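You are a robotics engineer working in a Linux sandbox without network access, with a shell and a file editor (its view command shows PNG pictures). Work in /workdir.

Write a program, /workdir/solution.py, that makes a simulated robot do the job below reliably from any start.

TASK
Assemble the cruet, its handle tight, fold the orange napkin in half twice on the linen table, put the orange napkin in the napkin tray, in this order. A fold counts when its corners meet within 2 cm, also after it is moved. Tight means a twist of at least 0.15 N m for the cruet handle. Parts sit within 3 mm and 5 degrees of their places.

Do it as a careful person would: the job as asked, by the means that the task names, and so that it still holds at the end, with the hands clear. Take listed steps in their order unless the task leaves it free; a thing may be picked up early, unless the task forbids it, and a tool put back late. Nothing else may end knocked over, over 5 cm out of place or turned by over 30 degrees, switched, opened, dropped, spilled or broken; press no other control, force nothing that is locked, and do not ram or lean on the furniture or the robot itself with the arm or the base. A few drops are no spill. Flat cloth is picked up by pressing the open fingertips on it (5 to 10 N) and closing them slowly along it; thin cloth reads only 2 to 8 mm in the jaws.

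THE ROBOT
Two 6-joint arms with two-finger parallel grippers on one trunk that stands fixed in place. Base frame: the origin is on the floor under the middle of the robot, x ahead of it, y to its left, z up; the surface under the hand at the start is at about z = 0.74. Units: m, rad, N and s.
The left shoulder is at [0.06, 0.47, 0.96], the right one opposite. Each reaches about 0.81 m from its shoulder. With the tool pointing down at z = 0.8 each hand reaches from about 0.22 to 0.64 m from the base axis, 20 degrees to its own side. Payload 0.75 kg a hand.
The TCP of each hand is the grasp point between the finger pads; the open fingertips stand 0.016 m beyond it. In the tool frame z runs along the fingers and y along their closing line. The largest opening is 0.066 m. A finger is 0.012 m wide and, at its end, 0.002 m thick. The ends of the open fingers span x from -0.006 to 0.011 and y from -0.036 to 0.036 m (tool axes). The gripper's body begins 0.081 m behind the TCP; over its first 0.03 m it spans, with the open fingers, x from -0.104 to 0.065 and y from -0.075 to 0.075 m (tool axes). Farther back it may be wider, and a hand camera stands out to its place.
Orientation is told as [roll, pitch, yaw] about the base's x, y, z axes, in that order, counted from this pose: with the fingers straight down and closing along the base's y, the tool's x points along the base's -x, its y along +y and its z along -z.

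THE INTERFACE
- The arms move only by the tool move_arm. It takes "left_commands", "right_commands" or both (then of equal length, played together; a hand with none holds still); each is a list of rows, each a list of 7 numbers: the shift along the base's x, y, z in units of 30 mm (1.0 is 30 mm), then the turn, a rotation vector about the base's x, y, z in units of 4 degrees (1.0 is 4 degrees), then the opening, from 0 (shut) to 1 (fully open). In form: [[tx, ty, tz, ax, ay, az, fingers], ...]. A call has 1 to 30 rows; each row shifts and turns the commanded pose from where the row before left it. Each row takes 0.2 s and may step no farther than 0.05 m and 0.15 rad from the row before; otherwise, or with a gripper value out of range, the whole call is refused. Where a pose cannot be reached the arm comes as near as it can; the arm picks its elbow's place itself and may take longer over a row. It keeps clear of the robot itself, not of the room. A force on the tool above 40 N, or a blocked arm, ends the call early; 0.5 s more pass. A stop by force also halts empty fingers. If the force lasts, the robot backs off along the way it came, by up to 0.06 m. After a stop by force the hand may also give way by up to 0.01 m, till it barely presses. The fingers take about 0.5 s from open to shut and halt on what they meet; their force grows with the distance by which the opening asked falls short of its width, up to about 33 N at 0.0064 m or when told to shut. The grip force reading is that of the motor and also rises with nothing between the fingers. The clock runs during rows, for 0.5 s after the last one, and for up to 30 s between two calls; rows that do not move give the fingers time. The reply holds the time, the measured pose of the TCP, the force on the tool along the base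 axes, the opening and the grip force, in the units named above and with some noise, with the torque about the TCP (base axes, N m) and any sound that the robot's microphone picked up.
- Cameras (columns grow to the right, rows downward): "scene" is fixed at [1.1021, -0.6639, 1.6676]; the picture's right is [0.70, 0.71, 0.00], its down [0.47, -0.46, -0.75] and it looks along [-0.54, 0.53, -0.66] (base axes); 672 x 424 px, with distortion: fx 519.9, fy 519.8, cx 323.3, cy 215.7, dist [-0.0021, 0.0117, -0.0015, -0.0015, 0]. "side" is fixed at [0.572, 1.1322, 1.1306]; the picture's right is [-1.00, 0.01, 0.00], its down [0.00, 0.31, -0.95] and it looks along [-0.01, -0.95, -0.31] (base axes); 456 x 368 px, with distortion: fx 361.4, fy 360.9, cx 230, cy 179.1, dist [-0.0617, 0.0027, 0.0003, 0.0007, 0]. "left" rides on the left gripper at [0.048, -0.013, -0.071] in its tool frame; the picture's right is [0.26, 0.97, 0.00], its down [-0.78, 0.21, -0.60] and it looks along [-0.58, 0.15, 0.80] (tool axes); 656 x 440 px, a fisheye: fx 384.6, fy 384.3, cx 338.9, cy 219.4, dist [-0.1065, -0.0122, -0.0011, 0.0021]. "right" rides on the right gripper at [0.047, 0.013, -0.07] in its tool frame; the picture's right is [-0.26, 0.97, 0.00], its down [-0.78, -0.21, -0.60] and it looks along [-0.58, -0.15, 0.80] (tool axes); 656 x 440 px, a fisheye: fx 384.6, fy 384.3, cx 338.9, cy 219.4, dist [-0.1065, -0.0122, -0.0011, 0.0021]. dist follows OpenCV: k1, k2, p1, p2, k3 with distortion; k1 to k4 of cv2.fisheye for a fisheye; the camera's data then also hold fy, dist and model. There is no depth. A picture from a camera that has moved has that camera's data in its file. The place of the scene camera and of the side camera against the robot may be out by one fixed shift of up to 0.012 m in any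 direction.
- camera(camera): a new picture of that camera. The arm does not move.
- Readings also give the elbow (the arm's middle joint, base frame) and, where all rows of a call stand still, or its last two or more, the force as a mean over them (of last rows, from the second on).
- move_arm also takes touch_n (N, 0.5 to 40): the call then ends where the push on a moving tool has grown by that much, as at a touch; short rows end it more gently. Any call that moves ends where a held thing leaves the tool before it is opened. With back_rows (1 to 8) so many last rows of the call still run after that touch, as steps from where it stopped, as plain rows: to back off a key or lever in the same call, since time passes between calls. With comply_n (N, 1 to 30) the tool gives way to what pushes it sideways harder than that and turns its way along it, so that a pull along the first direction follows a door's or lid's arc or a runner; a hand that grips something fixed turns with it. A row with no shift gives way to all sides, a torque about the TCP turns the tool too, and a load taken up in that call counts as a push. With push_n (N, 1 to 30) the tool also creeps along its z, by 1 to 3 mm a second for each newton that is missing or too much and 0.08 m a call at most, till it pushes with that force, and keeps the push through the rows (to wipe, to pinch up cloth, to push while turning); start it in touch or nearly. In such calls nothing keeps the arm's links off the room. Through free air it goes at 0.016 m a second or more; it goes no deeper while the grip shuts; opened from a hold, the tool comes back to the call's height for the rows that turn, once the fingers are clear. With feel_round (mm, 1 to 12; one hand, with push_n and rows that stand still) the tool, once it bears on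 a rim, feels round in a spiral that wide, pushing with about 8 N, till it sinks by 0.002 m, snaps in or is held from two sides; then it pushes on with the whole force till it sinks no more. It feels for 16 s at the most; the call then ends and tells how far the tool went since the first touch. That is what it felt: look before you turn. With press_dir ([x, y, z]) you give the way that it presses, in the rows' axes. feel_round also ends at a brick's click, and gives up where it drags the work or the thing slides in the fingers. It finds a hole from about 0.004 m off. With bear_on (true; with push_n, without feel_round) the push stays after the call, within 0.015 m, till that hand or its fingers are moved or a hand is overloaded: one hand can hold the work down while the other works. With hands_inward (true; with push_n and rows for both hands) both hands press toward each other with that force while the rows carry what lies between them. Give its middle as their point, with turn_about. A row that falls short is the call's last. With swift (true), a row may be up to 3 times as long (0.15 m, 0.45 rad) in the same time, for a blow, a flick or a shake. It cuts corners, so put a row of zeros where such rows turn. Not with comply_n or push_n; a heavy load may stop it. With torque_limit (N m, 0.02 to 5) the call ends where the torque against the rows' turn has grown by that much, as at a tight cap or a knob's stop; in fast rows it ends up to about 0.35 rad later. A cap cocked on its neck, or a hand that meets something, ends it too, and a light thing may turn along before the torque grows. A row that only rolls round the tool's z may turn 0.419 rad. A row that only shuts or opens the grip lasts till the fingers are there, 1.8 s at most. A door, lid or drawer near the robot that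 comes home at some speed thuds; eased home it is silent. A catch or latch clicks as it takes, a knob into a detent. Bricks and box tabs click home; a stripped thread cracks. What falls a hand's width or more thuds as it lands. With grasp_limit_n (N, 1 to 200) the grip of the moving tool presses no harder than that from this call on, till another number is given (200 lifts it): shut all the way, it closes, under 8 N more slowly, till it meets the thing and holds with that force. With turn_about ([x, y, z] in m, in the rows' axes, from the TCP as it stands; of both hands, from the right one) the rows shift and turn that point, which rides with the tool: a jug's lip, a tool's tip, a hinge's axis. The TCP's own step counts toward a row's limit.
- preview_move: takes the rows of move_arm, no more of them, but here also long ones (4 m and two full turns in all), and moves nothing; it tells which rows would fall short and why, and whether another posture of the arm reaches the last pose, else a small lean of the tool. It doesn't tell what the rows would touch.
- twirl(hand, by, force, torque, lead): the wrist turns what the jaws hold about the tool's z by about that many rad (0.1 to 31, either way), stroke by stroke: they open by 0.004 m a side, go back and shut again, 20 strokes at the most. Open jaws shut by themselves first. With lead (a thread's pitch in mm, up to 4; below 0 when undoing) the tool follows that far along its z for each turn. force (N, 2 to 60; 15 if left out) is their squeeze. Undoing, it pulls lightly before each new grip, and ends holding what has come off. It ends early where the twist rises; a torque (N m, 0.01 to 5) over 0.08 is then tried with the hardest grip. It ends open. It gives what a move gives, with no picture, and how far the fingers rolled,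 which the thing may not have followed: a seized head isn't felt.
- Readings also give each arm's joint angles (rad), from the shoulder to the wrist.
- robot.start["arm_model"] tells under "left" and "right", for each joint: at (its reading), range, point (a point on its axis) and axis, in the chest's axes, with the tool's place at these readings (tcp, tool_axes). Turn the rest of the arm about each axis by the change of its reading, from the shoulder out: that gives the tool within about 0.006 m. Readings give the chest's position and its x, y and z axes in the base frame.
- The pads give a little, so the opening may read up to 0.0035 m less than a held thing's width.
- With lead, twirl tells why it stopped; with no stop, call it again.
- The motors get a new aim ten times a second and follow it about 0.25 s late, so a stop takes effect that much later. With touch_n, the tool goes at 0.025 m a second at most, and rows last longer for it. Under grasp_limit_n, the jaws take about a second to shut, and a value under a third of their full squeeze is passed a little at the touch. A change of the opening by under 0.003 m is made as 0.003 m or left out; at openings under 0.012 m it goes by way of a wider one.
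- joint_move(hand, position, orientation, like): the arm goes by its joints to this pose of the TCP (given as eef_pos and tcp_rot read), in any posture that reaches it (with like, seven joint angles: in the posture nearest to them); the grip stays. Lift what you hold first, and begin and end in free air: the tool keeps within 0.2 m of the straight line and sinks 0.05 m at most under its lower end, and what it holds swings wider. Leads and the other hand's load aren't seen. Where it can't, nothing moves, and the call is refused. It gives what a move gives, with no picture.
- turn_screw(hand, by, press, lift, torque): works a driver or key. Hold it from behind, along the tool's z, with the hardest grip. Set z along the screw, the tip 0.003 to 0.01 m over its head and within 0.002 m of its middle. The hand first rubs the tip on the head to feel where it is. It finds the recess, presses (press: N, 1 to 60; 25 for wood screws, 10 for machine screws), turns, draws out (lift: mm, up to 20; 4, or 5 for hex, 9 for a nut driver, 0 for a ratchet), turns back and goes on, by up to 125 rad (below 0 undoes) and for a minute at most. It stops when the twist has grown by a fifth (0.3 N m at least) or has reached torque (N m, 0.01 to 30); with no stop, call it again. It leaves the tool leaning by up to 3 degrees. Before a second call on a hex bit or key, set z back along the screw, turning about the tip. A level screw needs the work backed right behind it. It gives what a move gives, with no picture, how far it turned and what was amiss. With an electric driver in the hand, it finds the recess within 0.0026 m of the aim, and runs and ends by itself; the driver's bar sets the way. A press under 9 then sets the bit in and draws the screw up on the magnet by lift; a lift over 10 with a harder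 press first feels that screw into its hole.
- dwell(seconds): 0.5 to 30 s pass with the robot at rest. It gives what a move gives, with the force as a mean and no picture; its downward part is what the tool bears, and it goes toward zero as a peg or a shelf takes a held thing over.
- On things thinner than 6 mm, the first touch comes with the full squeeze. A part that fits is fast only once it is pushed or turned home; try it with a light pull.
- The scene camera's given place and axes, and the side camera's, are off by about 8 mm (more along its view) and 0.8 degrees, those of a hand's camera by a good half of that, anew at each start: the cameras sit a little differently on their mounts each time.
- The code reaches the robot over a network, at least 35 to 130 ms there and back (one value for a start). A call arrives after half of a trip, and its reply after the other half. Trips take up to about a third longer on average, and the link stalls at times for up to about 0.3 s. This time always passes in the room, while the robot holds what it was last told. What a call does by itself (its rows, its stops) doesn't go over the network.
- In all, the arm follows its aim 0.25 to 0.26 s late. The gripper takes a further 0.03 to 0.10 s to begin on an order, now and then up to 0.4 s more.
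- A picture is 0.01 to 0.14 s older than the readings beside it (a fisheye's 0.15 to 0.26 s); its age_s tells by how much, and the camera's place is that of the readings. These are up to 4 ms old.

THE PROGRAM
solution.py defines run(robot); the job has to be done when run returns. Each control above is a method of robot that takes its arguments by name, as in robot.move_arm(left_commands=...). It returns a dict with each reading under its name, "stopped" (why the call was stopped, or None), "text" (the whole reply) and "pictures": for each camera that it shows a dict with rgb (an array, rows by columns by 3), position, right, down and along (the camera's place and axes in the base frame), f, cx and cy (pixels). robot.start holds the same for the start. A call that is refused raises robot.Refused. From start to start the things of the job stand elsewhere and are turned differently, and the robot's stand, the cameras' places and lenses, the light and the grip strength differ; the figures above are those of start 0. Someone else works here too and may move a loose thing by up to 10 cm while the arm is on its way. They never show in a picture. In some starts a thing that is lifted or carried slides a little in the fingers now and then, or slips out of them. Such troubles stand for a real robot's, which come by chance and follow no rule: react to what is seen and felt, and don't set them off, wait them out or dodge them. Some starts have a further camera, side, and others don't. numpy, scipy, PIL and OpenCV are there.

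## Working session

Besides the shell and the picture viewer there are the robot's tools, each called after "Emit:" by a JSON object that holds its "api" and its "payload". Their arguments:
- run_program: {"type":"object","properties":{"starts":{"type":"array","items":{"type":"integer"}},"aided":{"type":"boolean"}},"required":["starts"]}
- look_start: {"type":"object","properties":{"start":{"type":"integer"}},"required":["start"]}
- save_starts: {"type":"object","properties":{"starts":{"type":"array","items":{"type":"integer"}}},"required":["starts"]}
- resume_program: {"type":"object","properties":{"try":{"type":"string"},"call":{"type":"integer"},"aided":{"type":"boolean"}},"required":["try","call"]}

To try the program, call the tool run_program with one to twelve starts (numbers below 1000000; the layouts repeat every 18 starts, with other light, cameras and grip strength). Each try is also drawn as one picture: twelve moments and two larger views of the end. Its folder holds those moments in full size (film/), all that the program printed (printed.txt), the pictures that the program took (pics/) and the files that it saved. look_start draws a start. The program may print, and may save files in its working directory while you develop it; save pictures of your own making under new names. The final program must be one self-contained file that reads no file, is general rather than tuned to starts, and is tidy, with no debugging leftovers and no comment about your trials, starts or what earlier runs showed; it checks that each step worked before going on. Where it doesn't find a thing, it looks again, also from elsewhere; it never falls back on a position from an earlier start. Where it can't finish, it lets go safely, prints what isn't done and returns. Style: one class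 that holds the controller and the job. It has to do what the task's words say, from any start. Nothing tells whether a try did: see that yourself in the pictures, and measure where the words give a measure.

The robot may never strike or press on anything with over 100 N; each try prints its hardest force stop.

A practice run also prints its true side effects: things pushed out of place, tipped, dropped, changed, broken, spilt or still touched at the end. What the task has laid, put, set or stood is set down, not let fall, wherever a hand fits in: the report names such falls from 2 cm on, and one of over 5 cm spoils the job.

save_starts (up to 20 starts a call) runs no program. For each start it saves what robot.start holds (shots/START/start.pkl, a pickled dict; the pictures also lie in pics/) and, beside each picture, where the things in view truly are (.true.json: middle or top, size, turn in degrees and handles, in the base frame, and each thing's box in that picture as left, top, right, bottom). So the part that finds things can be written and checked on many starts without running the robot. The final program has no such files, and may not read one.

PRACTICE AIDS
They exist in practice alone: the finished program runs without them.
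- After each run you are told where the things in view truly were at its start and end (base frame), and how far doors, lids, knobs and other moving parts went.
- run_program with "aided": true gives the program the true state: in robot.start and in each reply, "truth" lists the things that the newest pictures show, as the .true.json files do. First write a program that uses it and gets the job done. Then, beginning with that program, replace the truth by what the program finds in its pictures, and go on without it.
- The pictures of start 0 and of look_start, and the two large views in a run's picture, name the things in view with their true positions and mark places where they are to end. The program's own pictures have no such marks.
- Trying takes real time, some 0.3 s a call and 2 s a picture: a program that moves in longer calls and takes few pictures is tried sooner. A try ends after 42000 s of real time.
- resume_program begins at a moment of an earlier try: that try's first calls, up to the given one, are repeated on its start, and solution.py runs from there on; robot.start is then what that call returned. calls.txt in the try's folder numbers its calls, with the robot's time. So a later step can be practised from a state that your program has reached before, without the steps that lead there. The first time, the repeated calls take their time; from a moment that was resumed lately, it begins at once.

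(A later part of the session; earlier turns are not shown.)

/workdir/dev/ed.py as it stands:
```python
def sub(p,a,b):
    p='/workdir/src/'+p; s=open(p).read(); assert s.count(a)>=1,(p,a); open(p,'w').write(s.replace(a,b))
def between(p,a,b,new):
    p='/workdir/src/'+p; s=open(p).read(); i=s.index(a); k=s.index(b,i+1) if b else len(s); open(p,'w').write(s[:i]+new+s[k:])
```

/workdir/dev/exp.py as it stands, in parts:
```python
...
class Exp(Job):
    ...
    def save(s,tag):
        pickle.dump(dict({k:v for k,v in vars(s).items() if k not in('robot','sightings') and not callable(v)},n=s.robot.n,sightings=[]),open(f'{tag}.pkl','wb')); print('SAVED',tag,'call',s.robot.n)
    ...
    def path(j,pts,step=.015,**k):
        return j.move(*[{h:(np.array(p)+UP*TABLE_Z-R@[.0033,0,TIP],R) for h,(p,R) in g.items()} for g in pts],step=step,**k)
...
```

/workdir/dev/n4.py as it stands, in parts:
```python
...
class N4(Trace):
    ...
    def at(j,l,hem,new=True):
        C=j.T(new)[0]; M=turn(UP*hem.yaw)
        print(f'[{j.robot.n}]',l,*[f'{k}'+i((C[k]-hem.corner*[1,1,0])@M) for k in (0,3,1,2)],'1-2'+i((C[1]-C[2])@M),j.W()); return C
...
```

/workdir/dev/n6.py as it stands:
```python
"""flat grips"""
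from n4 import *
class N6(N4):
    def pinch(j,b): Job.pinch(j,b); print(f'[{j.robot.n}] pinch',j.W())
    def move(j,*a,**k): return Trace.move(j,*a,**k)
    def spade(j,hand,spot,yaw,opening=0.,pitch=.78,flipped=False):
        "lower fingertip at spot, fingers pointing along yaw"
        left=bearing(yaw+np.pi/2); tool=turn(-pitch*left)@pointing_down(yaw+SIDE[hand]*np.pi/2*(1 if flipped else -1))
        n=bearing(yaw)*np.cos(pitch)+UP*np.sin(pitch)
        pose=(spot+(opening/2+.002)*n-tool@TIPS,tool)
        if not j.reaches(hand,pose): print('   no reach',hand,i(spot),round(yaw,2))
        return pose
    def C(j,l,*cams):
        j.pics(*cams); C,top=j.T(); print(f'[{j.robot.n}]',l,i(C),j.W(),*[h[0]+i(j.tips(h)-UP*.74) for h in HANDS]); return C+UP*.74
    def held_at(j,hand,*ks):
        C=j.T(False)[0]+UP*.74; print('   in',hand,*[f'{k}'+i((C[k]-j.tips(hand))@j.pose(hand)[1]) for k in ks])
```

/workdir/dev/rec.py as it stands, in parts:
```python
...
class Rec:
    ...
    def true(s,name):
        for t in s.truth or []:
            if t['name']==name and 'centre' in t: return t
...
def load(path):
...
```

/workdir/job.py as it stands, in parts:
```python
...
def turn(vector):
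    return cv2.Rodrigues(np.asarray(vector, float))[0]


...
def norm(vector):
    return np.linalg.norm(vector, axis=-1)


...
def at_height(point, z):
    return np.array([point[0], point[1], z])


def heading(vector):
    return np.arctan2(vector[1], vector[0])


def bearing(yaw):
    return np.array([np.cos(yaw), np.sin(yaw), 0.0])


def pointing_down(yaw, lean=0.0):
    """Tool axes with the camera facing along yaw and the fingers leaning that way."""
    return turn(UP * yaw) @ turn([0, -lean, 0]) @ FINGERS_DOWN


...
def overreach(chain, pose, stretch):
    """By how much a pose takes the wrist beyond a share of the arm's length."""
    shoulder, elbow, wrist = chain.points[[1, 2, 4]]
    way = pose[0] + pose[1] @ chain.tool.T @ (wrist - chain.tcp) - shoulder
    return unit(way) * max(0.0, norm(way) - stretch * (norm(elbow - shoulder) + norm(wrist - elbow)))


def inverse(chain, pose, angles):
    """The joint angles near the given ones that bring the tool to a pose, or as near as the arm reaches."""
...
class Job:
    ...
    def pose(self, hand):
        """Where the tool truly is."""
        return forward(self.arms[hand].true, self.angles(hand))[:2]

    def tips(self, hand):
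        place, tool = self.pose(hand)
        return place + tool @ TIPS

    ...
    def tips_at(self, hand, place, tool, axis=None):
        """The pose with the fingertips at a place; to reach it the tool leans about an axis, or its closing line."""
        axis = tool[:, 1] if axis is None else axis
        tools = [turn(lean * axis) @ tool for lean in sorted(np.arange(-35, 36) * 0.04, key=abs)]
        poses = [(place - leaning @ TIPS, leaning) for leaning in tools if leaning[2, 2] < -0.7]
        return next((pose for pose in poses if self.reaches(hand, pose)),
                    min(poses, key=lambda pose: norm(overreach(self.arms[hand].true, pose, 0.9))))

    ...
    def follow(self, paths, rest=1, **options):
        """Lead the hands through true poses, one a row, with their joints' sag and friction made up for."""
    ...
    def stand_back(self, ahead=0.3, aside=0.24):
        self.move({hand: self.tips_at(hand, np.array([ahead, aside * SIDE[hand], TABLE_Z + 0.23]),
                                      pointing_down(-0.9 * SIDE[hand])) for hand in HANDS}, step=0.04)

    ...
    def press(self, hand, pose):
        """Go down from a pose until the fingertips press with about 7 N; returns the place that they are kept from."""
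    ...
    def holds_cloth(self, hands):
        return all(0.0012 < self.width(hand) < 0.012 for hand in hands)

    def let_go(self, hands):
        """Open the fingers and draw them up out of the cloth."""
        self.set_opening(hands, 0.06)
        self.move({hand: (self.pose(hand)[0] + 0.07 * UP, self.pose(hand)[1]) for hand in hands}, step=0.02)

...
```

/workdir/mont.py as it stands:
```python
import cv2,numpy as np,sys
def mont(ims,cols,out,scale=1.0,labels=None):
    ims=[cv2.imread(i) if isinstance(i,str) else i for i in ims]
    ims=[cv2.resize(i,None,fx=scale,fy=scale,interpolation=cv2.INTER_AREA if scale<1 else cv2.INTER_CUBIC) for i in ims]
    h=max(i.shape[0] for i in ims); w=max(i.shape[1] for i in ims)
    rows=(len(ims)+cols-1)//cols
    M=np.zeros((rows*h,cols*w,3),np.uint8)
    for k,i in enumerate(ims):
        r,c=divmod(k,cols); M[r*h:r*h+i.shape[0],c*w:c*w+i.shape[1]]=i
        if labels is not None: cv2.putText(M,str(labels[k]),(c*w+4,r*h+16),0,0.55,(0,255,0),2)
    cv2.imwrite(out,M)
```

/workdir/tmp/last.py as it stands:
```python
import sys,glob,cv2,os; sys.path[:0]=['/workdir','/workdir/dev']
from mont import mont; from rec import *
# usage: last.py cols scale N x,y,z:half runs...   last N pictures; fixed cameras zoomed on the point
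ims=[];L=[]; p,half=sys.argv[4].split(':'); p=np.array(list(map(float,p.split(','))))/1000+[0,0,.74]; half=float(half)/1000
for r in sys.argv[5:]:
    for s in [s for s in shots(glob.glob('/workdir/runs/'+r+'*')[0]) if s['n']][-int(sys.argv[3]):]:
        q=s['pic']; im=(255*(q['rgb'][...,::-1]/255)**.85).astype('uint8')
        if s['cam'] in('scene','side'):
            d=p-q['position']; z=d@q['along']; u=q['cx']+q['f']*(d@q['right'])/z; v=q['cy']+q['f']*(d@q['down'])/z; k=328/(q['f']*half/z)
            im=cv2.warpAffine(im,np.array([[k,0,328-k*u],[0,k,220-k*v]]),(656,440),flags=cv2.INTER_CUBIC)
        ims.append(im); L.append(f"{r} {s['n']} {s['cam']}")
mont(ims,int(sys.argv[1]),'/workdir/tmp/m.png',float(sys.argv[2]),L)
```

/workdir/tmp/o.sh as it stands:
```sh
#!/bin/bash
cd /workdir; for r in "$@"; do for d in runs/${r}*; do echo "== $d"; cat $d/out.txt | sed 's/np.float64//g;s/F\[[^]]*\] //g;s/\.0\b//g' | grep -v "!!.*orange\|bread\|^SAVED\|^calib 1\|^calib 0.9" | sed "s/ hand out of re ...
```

View /workdir/tmp/m.png

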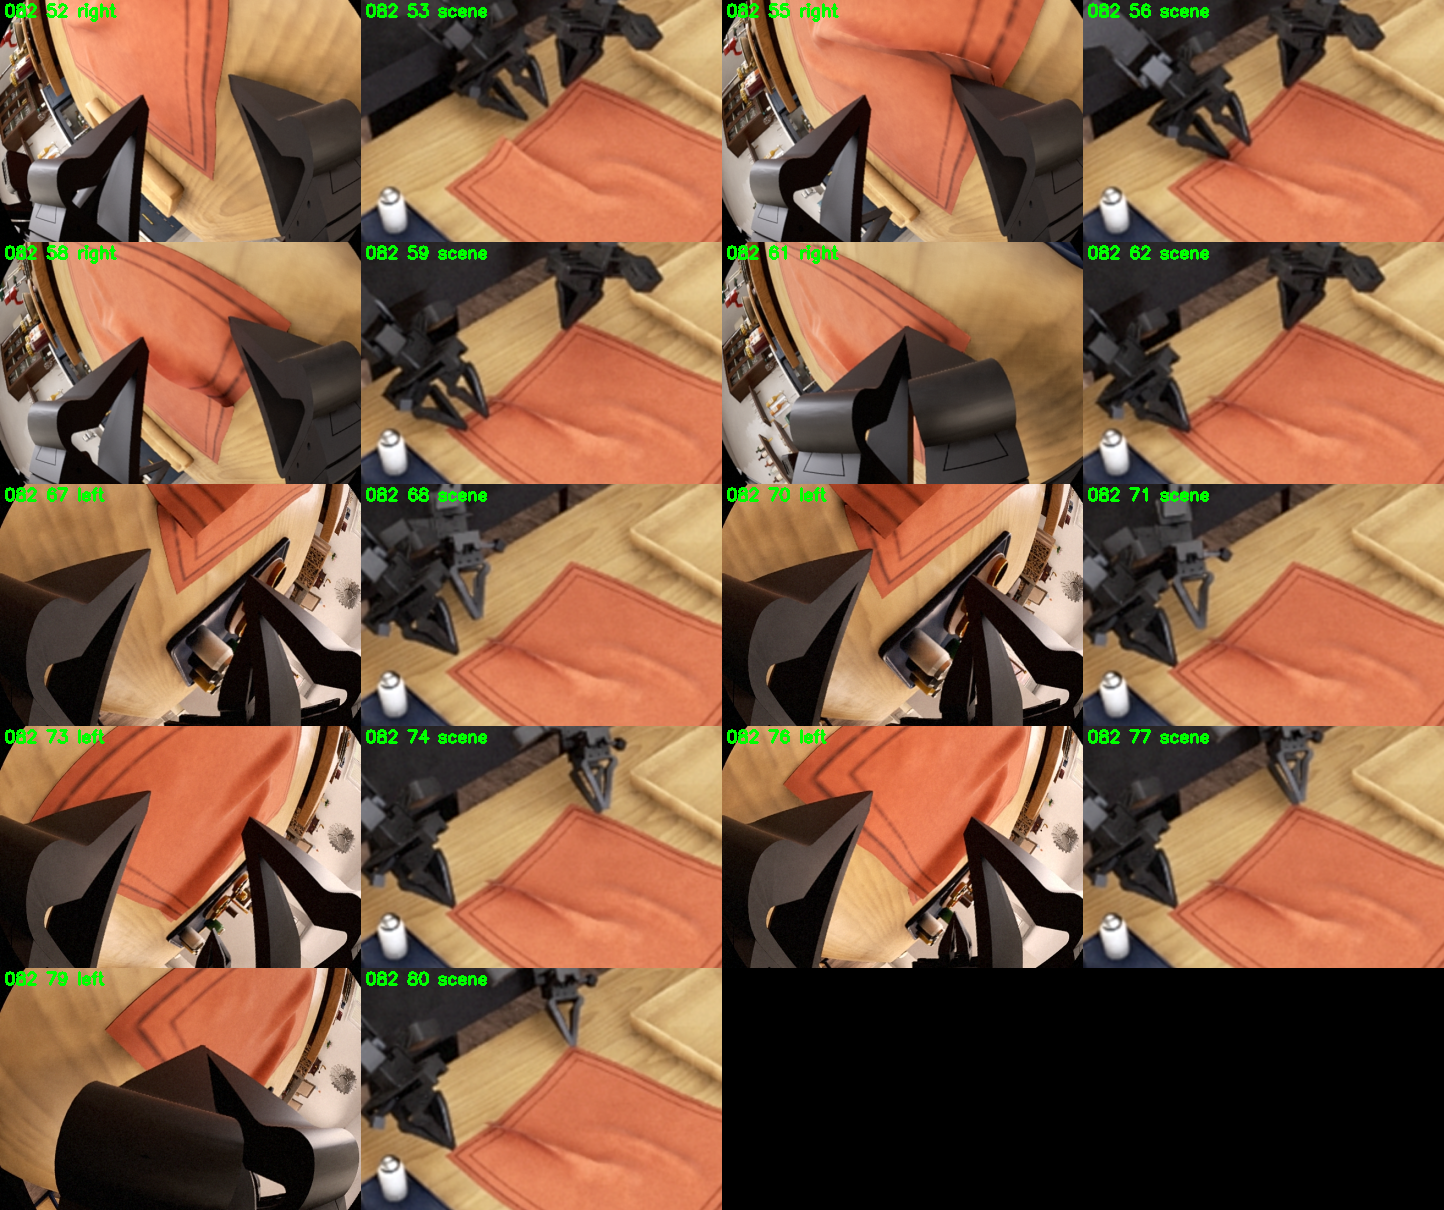

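```bash
cd /workdir
cat >> dev/n6.py <<'E'
    def nip(j,hand,spot,yaw,w=.05):
        tool=pointing_down(yaw); j.arms[hand].opening=w
        j.move(*[{hand:j.tips_at(hand,spot+z*UP,tool)} for z in (.09,.014)])
        place,tool=j.tips_at(hand,spot+.009*UP,tool); p=j.press(hand,(place,tool))-tool@TIPS-.003*bearing(heading(place-j.arms[hand].true.points[0]))
        j.follow({hand:[(p,tool)]*7},rest=5,openings=np.linspace(w,0,7)); print(f'[{j.robot.n}] nip',j.W())
E
cat > solution.py <<'E'
import sys; sys.path[:0]=['/workdir/dev']
from n6 import *
def run(robot):
    j=N6(robot,'080*/ahead'); C=j.C('start')
    yaw=heading(C[0]-C[1])-np.pi/2; way,left=bearing(yaw),bearing(yaw+np.pi/2); mid=(C[0]+C[1])/2
    j.nip('left',mid+.012*way,yaw); tool=j.pose('left')[1]
    if not j.holds_cloth(['left']): return
    j.move({'left':j.tips_at('left',mid+.012*way+.06*UP,turn(-.4*way)@tool,way)},step=.015)
    W=.055; D=.5
    j.arms['right'].opening=W; at=lambda h,a,s,z,w=W:{h:j.spade(h,at_height(mid+a*way+s*left,.74+z),yaw-SIDE[h]*D,w)}
    j.move(at('right',-.02,-.1,.08),at('right',-.02,-.045,.02),at('right',-.02,-.04,.004)); j.C('before','right')
    j.move(at('right',.022,-.03,.004),at('right',.022,-.08,.004),step=.01); C=j.C('half','right')
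    s=(C[1]-mid)@left+.018; a=(C[1]-mid)@way+.022
    j.move(at('right',a,s,.004),step=.01); j.C('end','right')
    ws=np.linspace(W,0,6); j.follow({'right':[at('right',a,s,.004,w)['right'] for w in ws]},rest=5,openings=ws); j.C('shut','right'); j.held_at('right',1); j.save('one')
    if not j.holds_cloth(['right']): return
    j.let_go(['left']); j.arms['left'].opening=W
    s=-.16
    j.move({**at('right',.022,s,.12,0),**at('left',-.02,0,.08)}); j.move(at('left',-.02,s+.11,.02),at('left',-.02,s+.1,.004)); j.C('before','left')
    j.move(at('left',.022,s+.09,.004),at('left',.022,0,.004),step=.01); j.C('half','left')
    j.move(at('left',.022,.07,.004),step=.01); C=j.C('most','left')
    s=(C[0]-mid)@left-.018; a=(C[0]-mid)@way+.022
    j.move(at('left',a,s,.004),step=.01); j.C('end','left')
    j.follow({'left':[at('left',a,s,.004,w)['left'] for w in ws]},rest=5,openings=ws); j.C('shut','left'); j.held_at('right',1); j.held_at('left',0); j.save('two')
E
```

```text
(no output)
```

Emit:
{"api": "resume_program", "payload": {"try": "080_start0", "call": 42, "aided": true}}

```text
start 0: the program ran to its end; ended at 99 s after 38 calls; force stops 0; side effects: dinner napkin is still touched; picture: runs/083_start0/film.png
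truly, at the start (base frame, m): salt pot middle [0.355, -0.272, 0.775], turned -90.0 degrees; pepper pot middle [0.355, -0.342, 0.775], turned -90.0 degrees; oregano pot middle [0.433, -0.45, 0.775], turned -90.0 degrees; mustard pot middle [0.352, -0.418, 0.775], turned -90.0 degrees; cruet column middle [0.5, -0.45, 0.771], turned -90.0 degrees; cruet handle middle [0.55, -0.42, 0.764], turned -90.0 degrees; orange napkin middle [0.452, 0.001, 0.741], its own corners [[0.273, 0.178, 0.741], [0.278, -0.178, 0.741], [0.629, -0.172, 0.741], [0.625, 0.174, 0.741]], 98% lying open; linen table top [0.545, -0.02, 0.74], turned -90.0 degrees; napkin tray top [0.445, 0.32, 0.745], turned -90.0 degrees; cruet tray middle [0.445, -0.36, 0.746], turned -90.0 degrees; cruet stand middle [0.489, -0.324, 0.783], turned -90.0 degrees; napkin tray middle [0.445, 0.32, 0.755], turned -90.0 degrees
truly, at the end (base frame, m): salt pot middle [0.355, -0.272, 0.775], turned -90.0 degrees; pepper pot middle [0.355, -0.342, 0.775], turned -90.0 degrees; oregano pot middle [0.433, -0.45, 0.775], turned -90.0 degrees; mustard pot middle [0.352, -0.418, 0.775], turned -90.0 degrees; cruet column middle [0.5, -0.45, 0.771], turned -90.0 degrees; cruet handle middle [0.55, -0.42, 0.764], turned -90.0 degrees; orange napkin middle [0.477, -0.036, 0.757], its own corners [[0.277, 0.097, 0.741], [0.347, -0.179, 0.884], [0.653, -0.201, 0.741], [0.629, 0.154, 0.741]], 87% lying open; linen table top [0.545, -0.02, 0.74], turned -90.0 degrees; napkin tray top [0.445, 0.32, 0.745], turned -90.0 degrees; cruet stand middle [0.489, -0.324, 0.783], turned -90.0 degrees; cruet tray middle [0.445, -0.36, 0.746], turned -90.0 degrees; napkin tray middle [0.445, 0.32, 0.755], turned -90.0 degrees
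```

```bash
cd /workdir && tmp/o.sh 083; python3 tmp/last.py 4 .55 18 360,-20,20:260 083
```

```text
== runs/083_start0
[43] start [[338,180,1],[340,-178,1],[688,-167,1],[655,187,1]] w[150,154] l[298,241,230] r[299,-242,224]
[49] nip w[18,154]
[53] before [[308,138,1],[320,-132,1],[675,-168,1],[657,187,1]] w[18,554] l[352,1,62] r[337,-31,25]
[56] half [[308,138,1],[344,-133,1],[673,-168,1],[657,187,1]] w[18,554] l[353,2,62] r[380,-67,26]
[59] end [[308,138,1],[356,-141,30],[673,-168,1],[657,187,1]] w[18,554] l[353,2,62] r[385,-104,26]
[62] shut [[308,138,1],[355,-135,29],[673,-168,1],[657,187,1]] w[18,14] l[353,2,62] r[369,-114,6]
   in right 1[12,0,-32]
[68] before [[276,101,1],[348,-180,144],[654,-200,1],[630,155,1]] w[547,14] l[337,-68,27] r[362,-159,121]
[71] half [[277,97,1],[347,-179,144],[653,-201,1],[629,154,1]] w[547,13] l[378,-9,26] r[362,-159,121]
[74] most [[277,97,1],[347,-179,144],[653,-201,1],[629,154,1]] w[547,13] l[380,62,27] r[362,-159,121]
[77] end [[277,97,1],[347,-179,144],[653,-201,1],[629,154,1]] w[547,13] l[317,70,26] r[362,-159,121]
  ** [78]  left OOR: row 3 (row 3: the arm would meet the robot's body; short by 0.005 m and 0 rad)
[80] shut [[277,97,1],[347,-179,144],[653,-201,1],[629,154,1]] w[328,13] l[315,70,21] r[362,-159,121]
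   in right 1[11,0,-32]
   in left 0[5,-47,-18]
```

View /workdir/tmp/m.png

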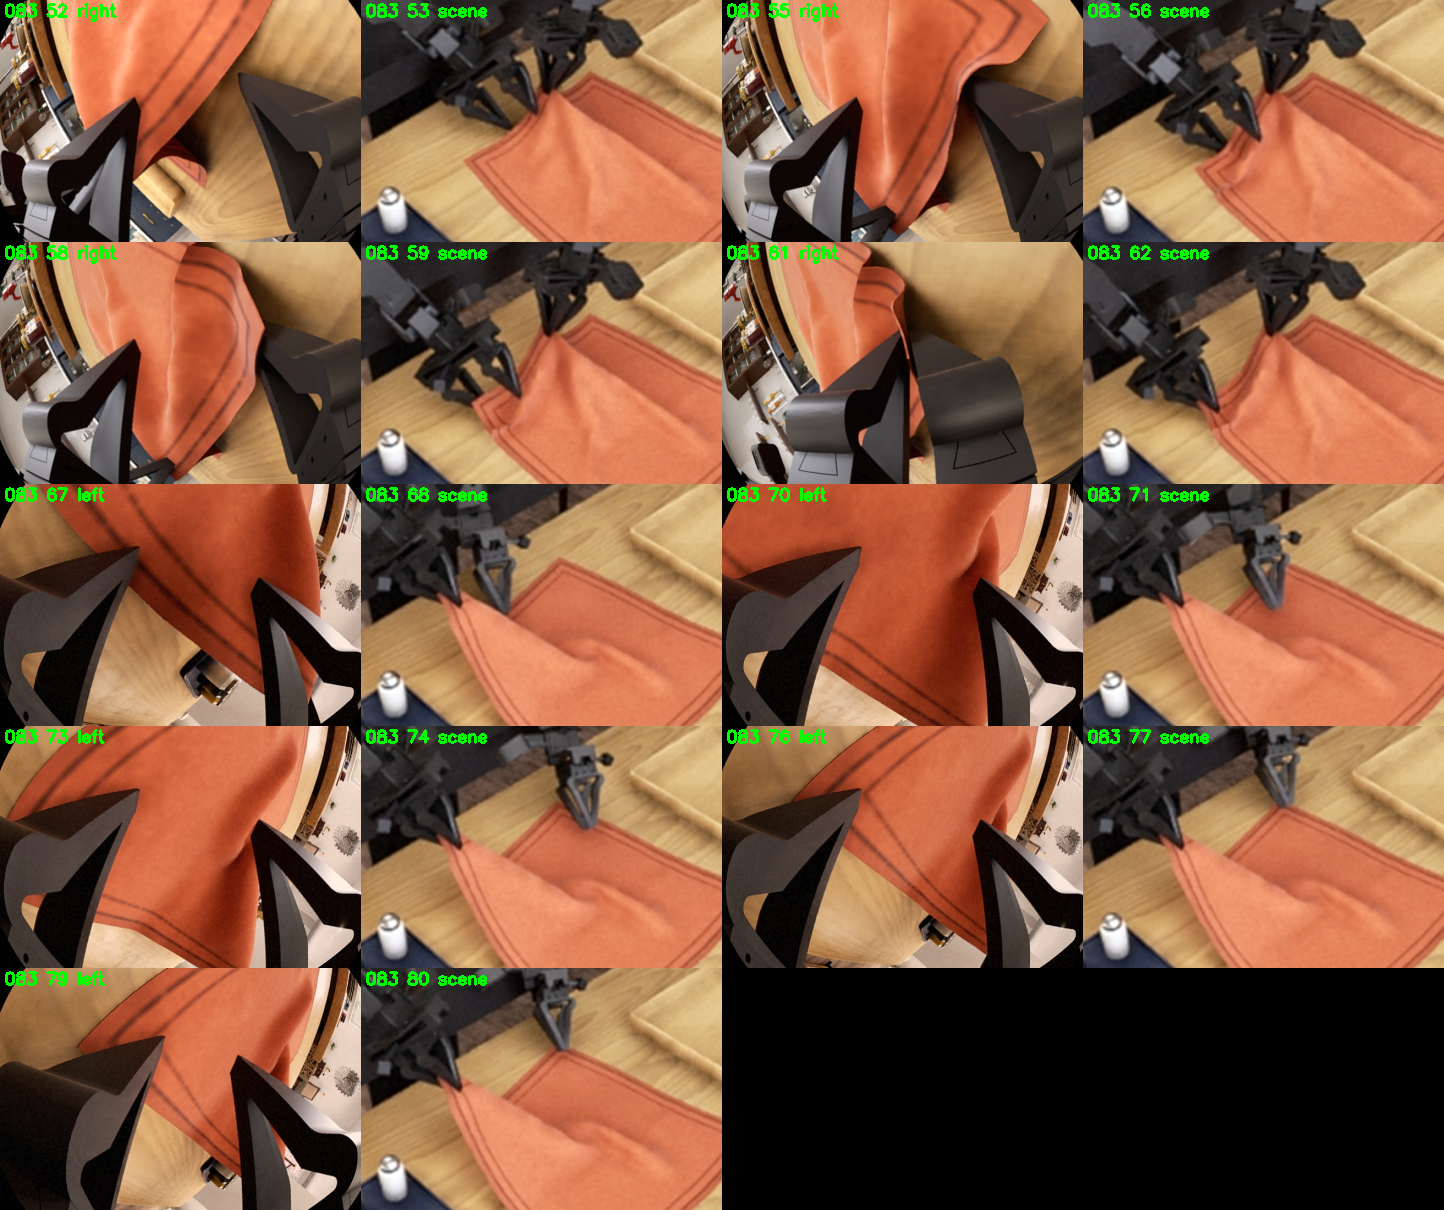

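```bash
cd /workdir
python3 - <<'E'
import sys; sys.path[:0]=['/workdir/dev']
from ed import *
sub('../dev/n6.py','pitch=.78,flipped=False):','pitch=.78,flipped=False,roll=0.):')
sub('../dev/n6.py','        pose=(spot+','        R=turn(-SIDE[hand]*roll*tool[:,2]); tool=R@tool; n=R@n\n        pose=(spot+')
E
cat > solution.py <<'E'
import sys; sys.path[:0]=['/workdir/dev']
from n6 import *
def run(robot):
    j=N6(robot,'083*/one'); t=j.tips('right'); W=.066
    j.let_go(['left']); j.arms['left'].opening=W; top=at_height(t+[.035,0,0],.86)
    j.move({'right':j.spade('right',top,1.,pitch=.5),'left':j.spade('left',np.array([.33,.05,.82]),-.3,W,roll=.6)}); C=j.C('tent','left')
    yaw=heading(C[0]-C[1])-np.pi/2; way,left=bearing(yaw),bearing(yaw+np.pi/2); o=C[1]
    at=lambda a,s,z,w=W,roll=0:{'left':j.spade('left',at_height(o+a*way+s*left,.74+z),yaw-.5,w,roll=roll)}
    j.move(at(-.03,.08,.03,roll=.6),at(-.03,.05,.008,roll=.6)); j.C('before','left')
    j.move(at(.02,.05,.008,roll=.6),step=.01); j.C('in','left')
    s=(C[0]-o)@left
    j.move(at(.02,.12,.004,roll=.2),at(.02,s-.08,.004),step=.01); C=j.C('most','left')
    s=(C[0]-o)@left-.018; a=(C[0]-o)@way+.018
    j.move(at(a,s,.004),step=.01); j.C('end','left')
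    ws=np.linspace(W,0,7)
    j.follow({'left':[at(a,s,.004,w)['left'] for w in ws]},rest=5,openings=ws); j.C('shut','left'); j.held_at('right',1); j.held_at('left',0); j.save('two')
E
```

```text
(no output)
```

Emit:
{"api": "resume_program", "payload": {"try": "083_start0", "call": 62, "aided": true}}

```text
start 0: the program ran to its end; ended at 100 s after 20 calls; force stops 0; side effects: dinner napkin is still touched; picture: runs/084_start0/film.png
truly, at the start (base frame, m): salt pot middle [0.355, -0.272, 0.775], turned -90.0 degrees; pepper pot middle [0.355, -0.342, 0.775], turned -90.0 degrees; oregano pot middle [0.433, -0.45, 0.775], turned -90.0 degrees; mustard pot middle [0.352, -0.418, 0.775], turned -90.0 degrees; cruet column middle [0.5, -0.45, 0.771], turned -90.0 degrees; cruet handle middle [0.55, -0.42, 0.764], turned -90.0 degrees; orange napkin middle [0.452, 0.001, 0.741], its own corners [[0.273, 0.178, 0.741], [0.278, -0.178, 0.741], [0.629, -0.172, 0.741], [0.625, 0.174, 0.741]], 98% lying open; linen table top [0.545, -0.02, 0.74], turned -90.0 degrees; napkin tray top [0.445, 0.32, 0.745], turned -90.0 degrees; cruet tray middle [0.445, -0.36, 0.746], turned -90.0 degrees; cruet stand middle [0.489, -0.324, 0.783], turned -90.0 degrees; napkin tray middle [0.445, 0.32, 0.755], turned -90.0 degrees
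truly, at the end (base frame, m): salt pot middle [0.355, -0.272, 0.775], turned -90.0 degrees; pepper pot middle [0.355, -0.342, 0.775], turned -90.0 degrees; oregano pot middle [0.433, -0.45, 0.775], turned -90.0 degrees; mustard pot middle [0.352, -0.418, 0.775], turned -90.0 degrees; cruet column middle [0.5, -0.45, 0.771], turned -90.0 degrees; cruet handle middle [0.55, -0.42, 0.764], turned -90.0 degrees; orange napkin middle [0.502, 0.0, 0.747], its own corners [[0.309, 0.139, 0.741], [0.383, -0.132, 0.838], [0.677, -0.167, 0.741], [0.657, 0.187, 0.741]], 87% lying open; linen table top [0.545, -0.02, 0.74], turned -90.0 degrees; napkin tray top [0.445, 0.32, 0.745], turned -90.0 degrees; napkin tray middle [0.445, 0.32, 0.755], turned -90.0 degrees; cruet stand middle [0.489, -0.324, 0.783], turned -90.0 degrees; cruet tray middle [0.445, -0.36, 0.746], turned -90.0 degrees
```

```bash
cd /workdir && tmp/o.sh 084; python3 tmp/last.py 4 .5 12 360,-20,20:260 084
```

```text
== runs/084_start0
  ** [65]  right OOR: row 8 (row 8: the arm can't take that pose from this posture; short by 0.006 m and 0.017 rad)
[67] tent [[309,139,1],[380,-135,90],[673,-168,1],[657,187,1]] w[658,13] l[355,38,115] r[387,-112,64]
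  ** [68]  left OOR: row 8 (row 8: the arm would meet the other arm; short by 0.007 m and 0 rad)
[70] before [[309,139,1],[390,-150,87],[674,-168,1],[657,187,1]] w[640,13] l[398,-68,78] r[398,-128,61]
[73] in [[309,139,1],[398,-152,93],[677,-167,1],[657,187,1]] w[654,13] l[403,-73,60] r[406,-131,67]
[76] most [[309,139,1],[383,-132,98],[677,-167,1],[657,187,1]] w[658,13] l[370,61,61] r[391,-110,73]
[79] end [[309,139,1],[383,-132,98],[677,-167,1],[657,187,1]] w[658,13] l[354,126,58] r[391,-110,73]
[82] shut [[309,139,1],[383,-132,98],[677,-167,1],[657,187,1]] w[0,13] l[330,129,39] r[391,-110,73]
   in right 1[11,1,-33]
   in left 0[23,-29,25]
```

View /workdir/tmp/m.png

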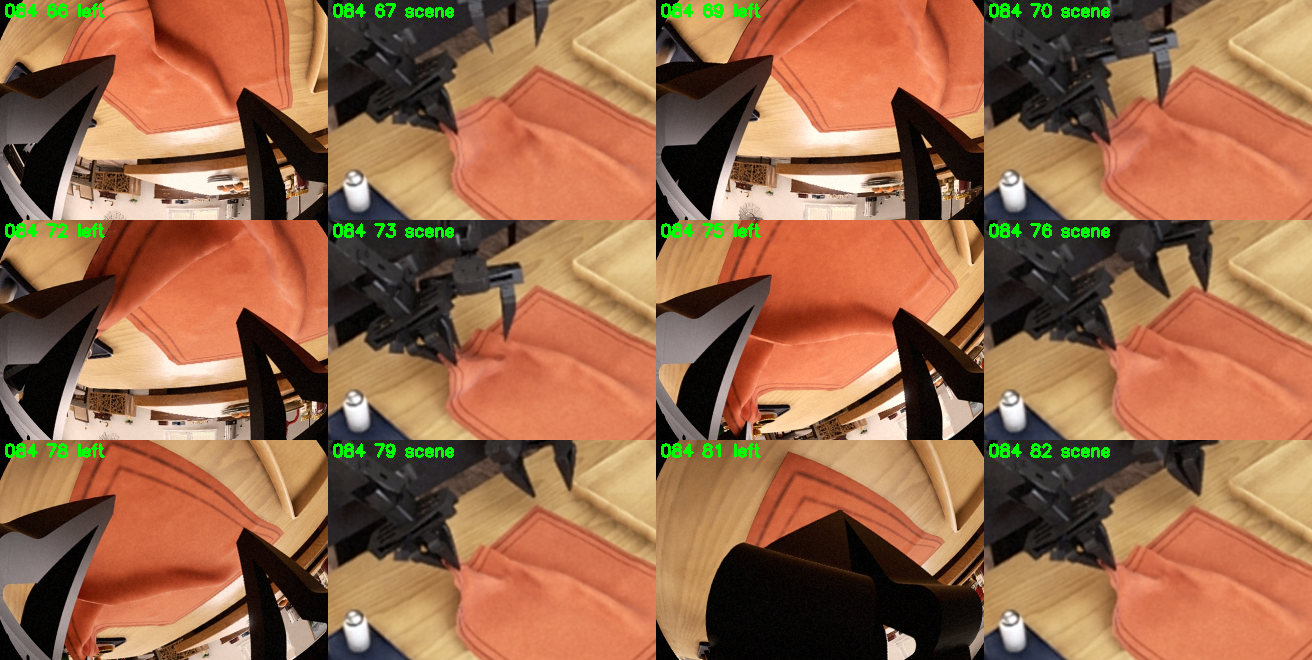

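```bash
cd /workdir && python3 - <<'E'
import sys; sys.path[:0]=['dev','.']
from rec import *
for name,kw,r in load(84):
    if name=='move_arm':
        print(r['n'],{k[0]:len(v) for k,v in kw.items()},r['stopped'],r['left_joint angles'],r['right_joint angles'])
        if r['n'] in(65,68): print(*[x for x in r['text'].split('\n') if not x.startswith(('left_','right_','chest','t:'))],sep='\n')
print(load(83)[0][2].keys())
import pickle; print(pickle.load(open('shots/0/start.pkl','rb'))['arm_model']['right'])
E
grep -n "def inverse" -A22 src/20_geom.py; grep -n "def overreach" -A12 src/20_geom.py; grep -n "def pointing_down" -A6 src/20_geom.py;  grep -n "def between" -A8 src/20_geom.py
```

```text
63 {'l': 3} None [0.901, 0.644, 0.0, 1.497, 0.415, 0.686, 0.648] [1.011, 0.592, 0.0, 2.152, -2.244, 0.457, 1.161]
64 {'l': 5} None [0.895, 0.529, 0.0, 1.426, 0.353, 0.862, 0.731] [1.011, 0.592, 0.0, 2.152, -2.244, 0.457, 1.161]
65 {'r': 16, 'l': 16} None [1.052, 0.457, 0.0, 1.627, -0.312, 0.707, 0.614] [0.86, 0.396, 0.0, 2.089, -1.482, 0.068, 0.04]
right hand out of reach, approached as far as the arm can: row 8 (row 8: the arm can't take that pose from this posture; short by 0.006 m and 0.017 rad)
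left joints allow a turn about the tool's z of: [3.665, -2.443]
right joints allow a turn about the tool's z of: [3.316, -3.316]
68 {'l': 10} None [1.101, 0.908, 0.0, 0.942, -0.335, 0.955, 0.723] [0.829, 0.396, 0.0, 2.094, -1.36, 0.08, -0.094]
left hand out of reach, approached as far as the arm can: row 8 (row 8: the arm would meet the other arm; short by 0.007 m and 0.0 rad)
left joints allow a turn about the tool's z of: [0.349, -2.269]
71 {'l': 9} None [1.086, 0.972, 0.0, 0.871, -0.283, 0.963, 0.593] [0.812, 0.389, 0.0, 2.086, -1.36, 0.08, -0.082]
74 {'l': 19} None [1.082, 0.616, 0.0, 1.573, -0.539, 0.815, 0.326] [0.859, 0.382, 0.0, 2.08, -1.363, 0.07, -0.077]
77 {'l': 9} None [1.047, 0.471, 0.0, 1.861, -0.62, 0.705, 0.41] [0.859, 0.382, 0.0, 2.08, -1.363, 0.07, -0.077]
80 {'l': 12} None [1.1, 0.478, 0.0, 1.941, -0.702, 0.653, 0.552] [0.859, 0.382, 0.0, 2.08, -1.363, 0.07, -0.077]
dict_keys(['stopped', 'text', 't', 'left_eef_pos', 'left_tcp_rot', 'left_wrist_force', 'left_wrist_torque', 'left_grip_width', 'left_grasp_force', 'left_joint angles', 'left_elbow', 'right_eef_pos', 'right_tcp_rot', 'right_wrist_force', 'right_wrist_torque', 'right_grip_width', 'right_grasp_force', 'right_joint angles', 'right_elbow', 'chest position', 'chest axes', 'taken', 'truth', 'pictures', 'arm_model'])
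{'at': [0.47508, -0.06859, 0.0, 1.9169, -0.00017, 1.31476, 0.47264], 'range': [[-3.05433, 3.05433], [-1.81514, 1.22173], [0.0, 0.0], [0.03491, 3.10669], [-3.05433, 3.05433], [-1.8326, 2.19911], [-3.05433, 3.05433]], 'point': [[0.06, -0.47, -0.0481], [0.06, -0.47, 0.0], [0.06, -0.47, 0.0], [0.0945, -0.4522, 0.3034], [0.2656, -0.3643, 0.2486], [0.3511, -0.3203, 0.2212], [0.3491, -0.3213, 0.1165]], 'axis': [[0.0, 0.0, 1.0], [-0.4574, 0.8893, 0.0], [0.0, 0.0, 0.0], [-0.4574, 0.8893, 0.0], [0.8552, 0.4399, -0.274], [-0.4574, 0.8892, -0.0001], [-0.019, -0.0099, -0.9998]], 'slides': [False, False, False, False, False, False, False], 'tcp': [0.3474, -0.3222, 0.0215], 'tool_axes': [[-0.9998, -0.0015, 0.0182], [-0.0017, 1.0, -0.0099], [-0.0182, -0.0099, -0.9998]]}
57:def inverse(chain, pose, angles):
58-    """The joint angles near the given ones that bring the tool to a pose, or as near as the arm reaches."""
59-    pose = pose[0] - overreach(chain, pose, 0.993), pose[1]
60-    for _ in range(30):
61-        tcp, tool, axes, points = forward(chain, angles)
62-        error = np.r_[pose[0] - tcp, turn_vector(pose[1] @ tool.T)]
63-        if np.abs(error).max() < 1e-6:
64-            break
65-        slope = np.c_[np.cross(axes, tcp - points), axes].T
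66-        angles = angles + np.clip(np.linalg.solve(slope.T @ slope + 1e-5 * np.eye(6), slope.T @ error), -0.2, 0.2)
67-    return angles
68-
69-
70-def with_errors(chain, errors):
71-    """A chain with offsets of its six joints, a shift of its tool at rest and a tilt of its base."""
72-    bent = Record(**{**vars(chain), "rest": chain.rest - errors[:6]})
73-    tilt = turn([*errors[9:11], 0])
74-    shift = chain.tcp + errors[6:9] - tilt @ forward(bent, chain.rest)[0]
75-    return Record(rest=bent.rest, points=chain.points @ tilt.T + shift, axes=chain.axes @ tilt.T,
76-                  tcp=tilt @ chain.tcp + shift, tool=tilt @ chain.tool)
77-
78-
79-def joint_lead(chain, angles, senses):
50:def overreach(chain, pose, stretch):
51-    """By how much a pose takes the wrist beyond a share of the arm's length."""
52-    shoulder, elbow, wrist = chain.points[[1, 2, 4]]
53-    way = pose[0] + pose[1] @ chain.tool.T @ (wrist - chain.tcp) - shoulder
54-    return unit(way) * max(0.0, norm(way) - stretch * (norm(elbow - shoulder) + norm(wrist - elbow)))
55-
56-
57-def inverse(chain, pose, angles):
58-    """The joint angles near the given ones that bring the tool to a pose, or as near as the arm reaches."""
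59-    pose = pose[0] - overreach(chain, pose, 0.993), pose[1]
60-    for _ in range(30):
61-        tcp, tool, axes, points = forward(chain, angles)
62-        error = np.r_[pose[0] - tcp, turn_vector(pose[1] @ tool.T)]
29:def pointing_down(yaw, lean=0.0):
30-    """Tool axes with the camera facing along yaw and the fingers leaning that way."""
31-    return turn(UP * yaw) @ turn([0, -lean, 0]) @ FINGERS_DOWN
32-
33-
34-def viewpoint(target, height, yaw, back):
35-    """A tool pose at a height over the table from which the hand's camera sees a target."""
91:def between(start, end, count):
92-    """Evenly spaced poses from just after start up to end."""
93-    spin = turn_vector(end[1] @ start[1].T)
94-    return [(start[0] + (end[0] - start[0]) * t, turn(spin * t) @ start[1]) for t in np.arange(1, count + 1) / count]
95-
96-
97-def project(view, points):
98-    """Pixels of points in space."""
99-    x, y, z = np.moveaxis((np.asarray(points) - view.place) @ view.axes, -1, 0)
```

```bash
cd /workdir
cat > dev/dry.py <<'E'
"""offline kinematic check"""
from n6 import *
BOX=np.array([(x,y,z) for x in np.linspace(-.104,.065,6) for y in np.linspace(-.075,.075,5) for z in(-.081,-.111)]+[(0,0,z) for z in(.016,-.02,-.05)])
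class Dry(N6):
    def __init__(j,state='080*/ahead'):
        vars(j).update(pickle.load(open(glob.glob('/workdir/runs/'+state+'.pkl')[0],'rb'))); j.robot=Record(n=0)
        for h in HANDS: j.arms[h].true=j.arms[h].read; j.arms[h].ranges=np.array([[-3.054,3.054],[-1.815,1.2217],[.035,3.107],[-3.054,3.054],[-1.83,2.199],[-3.054,3.054]])
        j.q={h:j.arms[h].read.rest.copy() for h in HANDS}; j.quiet=True; j.tag=''; j.stand_back(); j.quiet=False
    def angles(j,h): return j.q[h]
    def follow(j,paths,**k):
        S={h:[] for h in paths}; gap=9
        for r in range(max(map(len,paths.values()))):
            for h,p in paths.items():
                a=j.arms[h]; q=j.q[h]=inverse(a.true,p[r],j.q[h]); B=p[r][0]+BOX@p[r][1].T; m=np.minimum(q-a.ranges[:,0],a.ranges[:,1]-q)
                tray=np.linalg.norm(np.maximum(0,np.abs(B-[.445,.32,.74])-[.118,.118,.03]),axis=1).min(); cr=np.hypot(np.maximum(0,np.linalg.norm(B[:,:2]-[.489,-.324],axis=1)-.077),np.maximum(0,B[:,2]-.83)).min()
                S[h].append((q[4],m.min(),m.argmin(),norm(overreach(a.true,p[r],.98)),B[:,0].min(),B[:-3,2].min()-.74,tray,cr))
            A,B=[j.pose(h)[0]+BOX@j.pose(h)[1].T for h in HANDS]; gap=min(gap,np.linalg.norm(A[:,None]-B,axis=2).min())
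        if not j.quiet:
            for h,s in S.items():
                s=np.array(s); print(f'{j.tag:8s}{h[0]} q5 {s[:,0].min():5.2f} lim {s[:,1].min():5.2f}(j{int(s[s[:,1].argmin(),2])}) over {s[:,3].max()*1e3:3.0f} x {s[:,4].min()*1e3:3.0f} z {s[:,5].min()*1e3:3.0f} tray {s[:,6].min()*1e3:3.0f} cruet {s[:,7].min()*1e3:3.0f} gap {gap*1e3:3.0f}',j.q[h][3:].round(1))
E
cat > tmp/d1.py <<'E'
import sys; sys.path[:0]=['/workdir/dev']
from dry import *
j=Dry(); P=lambda x,y,z:np.array([x,y,.74+z]); X=.37
def go(tag,**g): j.tag=tag; j.move({{'l':'left','r':'right'}[h]:p for h,p in g.items()})
go('nip',l=j.tips_at('left',P(X+.012,0,0),pointing_down(0)))
go('tent',l=j.tips_at('left',P(X+.02,0,.06),turn([-.4,0,0])@pointing_down(0)))
go('app',r=j.spade('right',P(X-.02,-.1,.08),.2,.055)); go('in',r=j.spade('right',P(X-.02,-.04,.004),.2,.055)); go('end',r=j.spade('right',P(X,-.115,.004),.2,.055)); go('shut',r=j.spade('right',P(X,-.115,.004),.2))
go('away',l=j.tips_at('left',P(X,.05,.13),pointing_down(-.5)))
go('tent2',r=j.spade('right',P(X+.03,-.125,.12),.2,pitch=0),l=j.spade('left',P(X-.03,.05,.08),0,.066,roll=.6))
go('in',l=j.spade('left',P(X-.02,-.09,.008),0,.066,roll=.6)); go('end',l=j.spade('left',P(X-.012,.12,.004),0,.066)); go('shut',l=j.spade('left',P(X-.012,.12,.004),0))
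for x,z,p in ((X+.05,.1,.4),(.36,.37,0),(.39,.3,.2),(.52,.16,.2),(.42,.09,.7),(.35,.004,.78)):
    go(f'lay',**{h[0]:j.spade(h,P(x,.16*SIDE[h],z),-.2*SIDE[h],pitch=p) for h in HANDS})
E
python3 tmp/d1.py
```

```text
nip     l q5  1.10 lim  0.17(j1) over   0 x 209 z  97 tray 119 cruet 172 gap 167 [0.  1.2 1. ]
tent    l q5  0.80 lim  0.27(j1) over   0 x 322 z 104 tray 131 cruet 184 gap 152 [0.4 0.8 0.6]
app     r q5  0.64 lim  0.81(j1) over   0 x 200 z 117 tray 250 cruet 160 gap  16 [-1.2  0.6  0.4]
in      r q5  0.64 lim  0.50(j1) over   0 x 209 z  41 tray 166 cruet 174 gap   8 [-1.3  0.7  0.5]
end     r q5  0.57 lim  0.53(j1) over   0 x 214 z  41 tray 181 cruet 118 gap   5 [-1.6  0.6  0.7]
shut    r q5  0.58 lim  0.58(j1) over   0 x 210 z  22 tray 232 cruet 117 gap  19 [-1.7  0.6  0.9]
away    l q5  0.89 lim  0.50(j1) over   0 x 280 z 138 tray 138 cruet 227 gap  38 [0.  1.3 0.4]
tent2   r q5  0.48 lim  0.64(j1) over   0 x 218 z  44 tray 236 cruet 116 gap   4 [-0.   1.2 -1. ]
tent2   l q5  0.87 lim  0.58(j1) over   0 x 202 z 101 tray 153 cruet 232 gap   4 [-1.   0.9  1. ]
in      l q5  0.88 lim  0.14(j1) over   0 x 204 z  29 tray 154 cruet 145 gap   5 [-0.9  1.1  0.7]
end     l q5  0.71 lim  0.23(j1) over   0 x 215 z  30 tray  60 cruet 162 gap  20 [-1.3  0.7  0.7]
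shut    l q5  0.71 lim  0.55(j1) over   0 x 217 z  22 tray  61 cruet 289 gap  70 [-1.4  0.7  0.8]
lay     l q5  0.54 lim  0.63(j1) over   0 x 226 z  44 tray  63 cruet 294 gap  68 [-0.4  0.6 -0.7]
lay     r q5  0.64 lim  0.71(j1) over   0 x 284 z 161 tray 285 cruet 104 gap  68 [-0.4  0.6 -0.7]
lay     l q5  0.73 lim  0.29(j4) over   0 x 267 z 187 tray 104 cruet 335 gap  79 [-0.   1.9 -1. ]
lay     r q5  0.73 lim  0.29(j4) over   0 x 267 z 187 tray 319 cruet 111 gap  79 [-0.   1.9 -1. ]
lay     l q5  1.44 lim  0.45(j4) over   0 x 269 z 381 tray 274 cruet 436 gap  82 [-0.1  1.4 -1. ]
lay     r q5  1.44 lim  0.45(j4) over   0 x 269 z 381 tray 447 cruet 241 gap  82 [-0.1  1.4 -1. ]
lay     l q5  1.20 lim  0.60(j1) over   0 x 290 z 241 tray 138 cruet 345 gap  87 [-0.1  1.2 -1.1]
lay     r q5  1.20 lim  0.60(j1) over   0 x 290 z 241 tray 344 cruet 117 gap  87 [-0.1  1.2 -1.1]
lay     l q5  0.46 lim  0.69(j1) over   0 x 264 z 117 tray  76 cruet 334 gap  91 [-1.2  0.5  0.2]
lay     r q5  0.46 lim  0.69(j1) over   0 x 264 z 117 tray 297 cruet  97 gap  91 [-1.2  0.5  0.2]
lay     l q5  0.47 lim  0.65(j1) over   0 x 190 z  22 tray  41 cruet 336 gap 112 [-1.8  0.6  1.1]
lay     r q5  0.47 lim  0.65(j1) over   0 x 190 z  22 tray 277 cruet  99 gap 112 [-1.8  0.6  1.1]
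```

```bash
cd /workdir && ls runs/083*/film | head -20; python3 - <<'E'
import cv2,glob,numpy as np
a=cv2.imread('start0/pics/000_side.png'); b=cv2.imread('start0/pics/000_scene.png'); print(a.shape,b.shape)
for f in sorted(glob.glob('runs/083*/film/*'))[-3:]: print(f,cv2.imread(f).shape)
E
```

```text
00_49s.png
01_49s.png
02_55s.png
03_64s.png
04_70s.png
05_74s.png
06_79s.png
07_87s.png
08_93s.png
09_95s.png
10_99s.png
11_99s.png
(368, 456, 3) (424, 672, 3)
runs/083_start0/film/09_95s.png (400, 640, 3)
runs/083_start0/film/10_99s.png (400, 640, 3)
runs/083_start0/film/11_99s.png (400, 640, 3)
```

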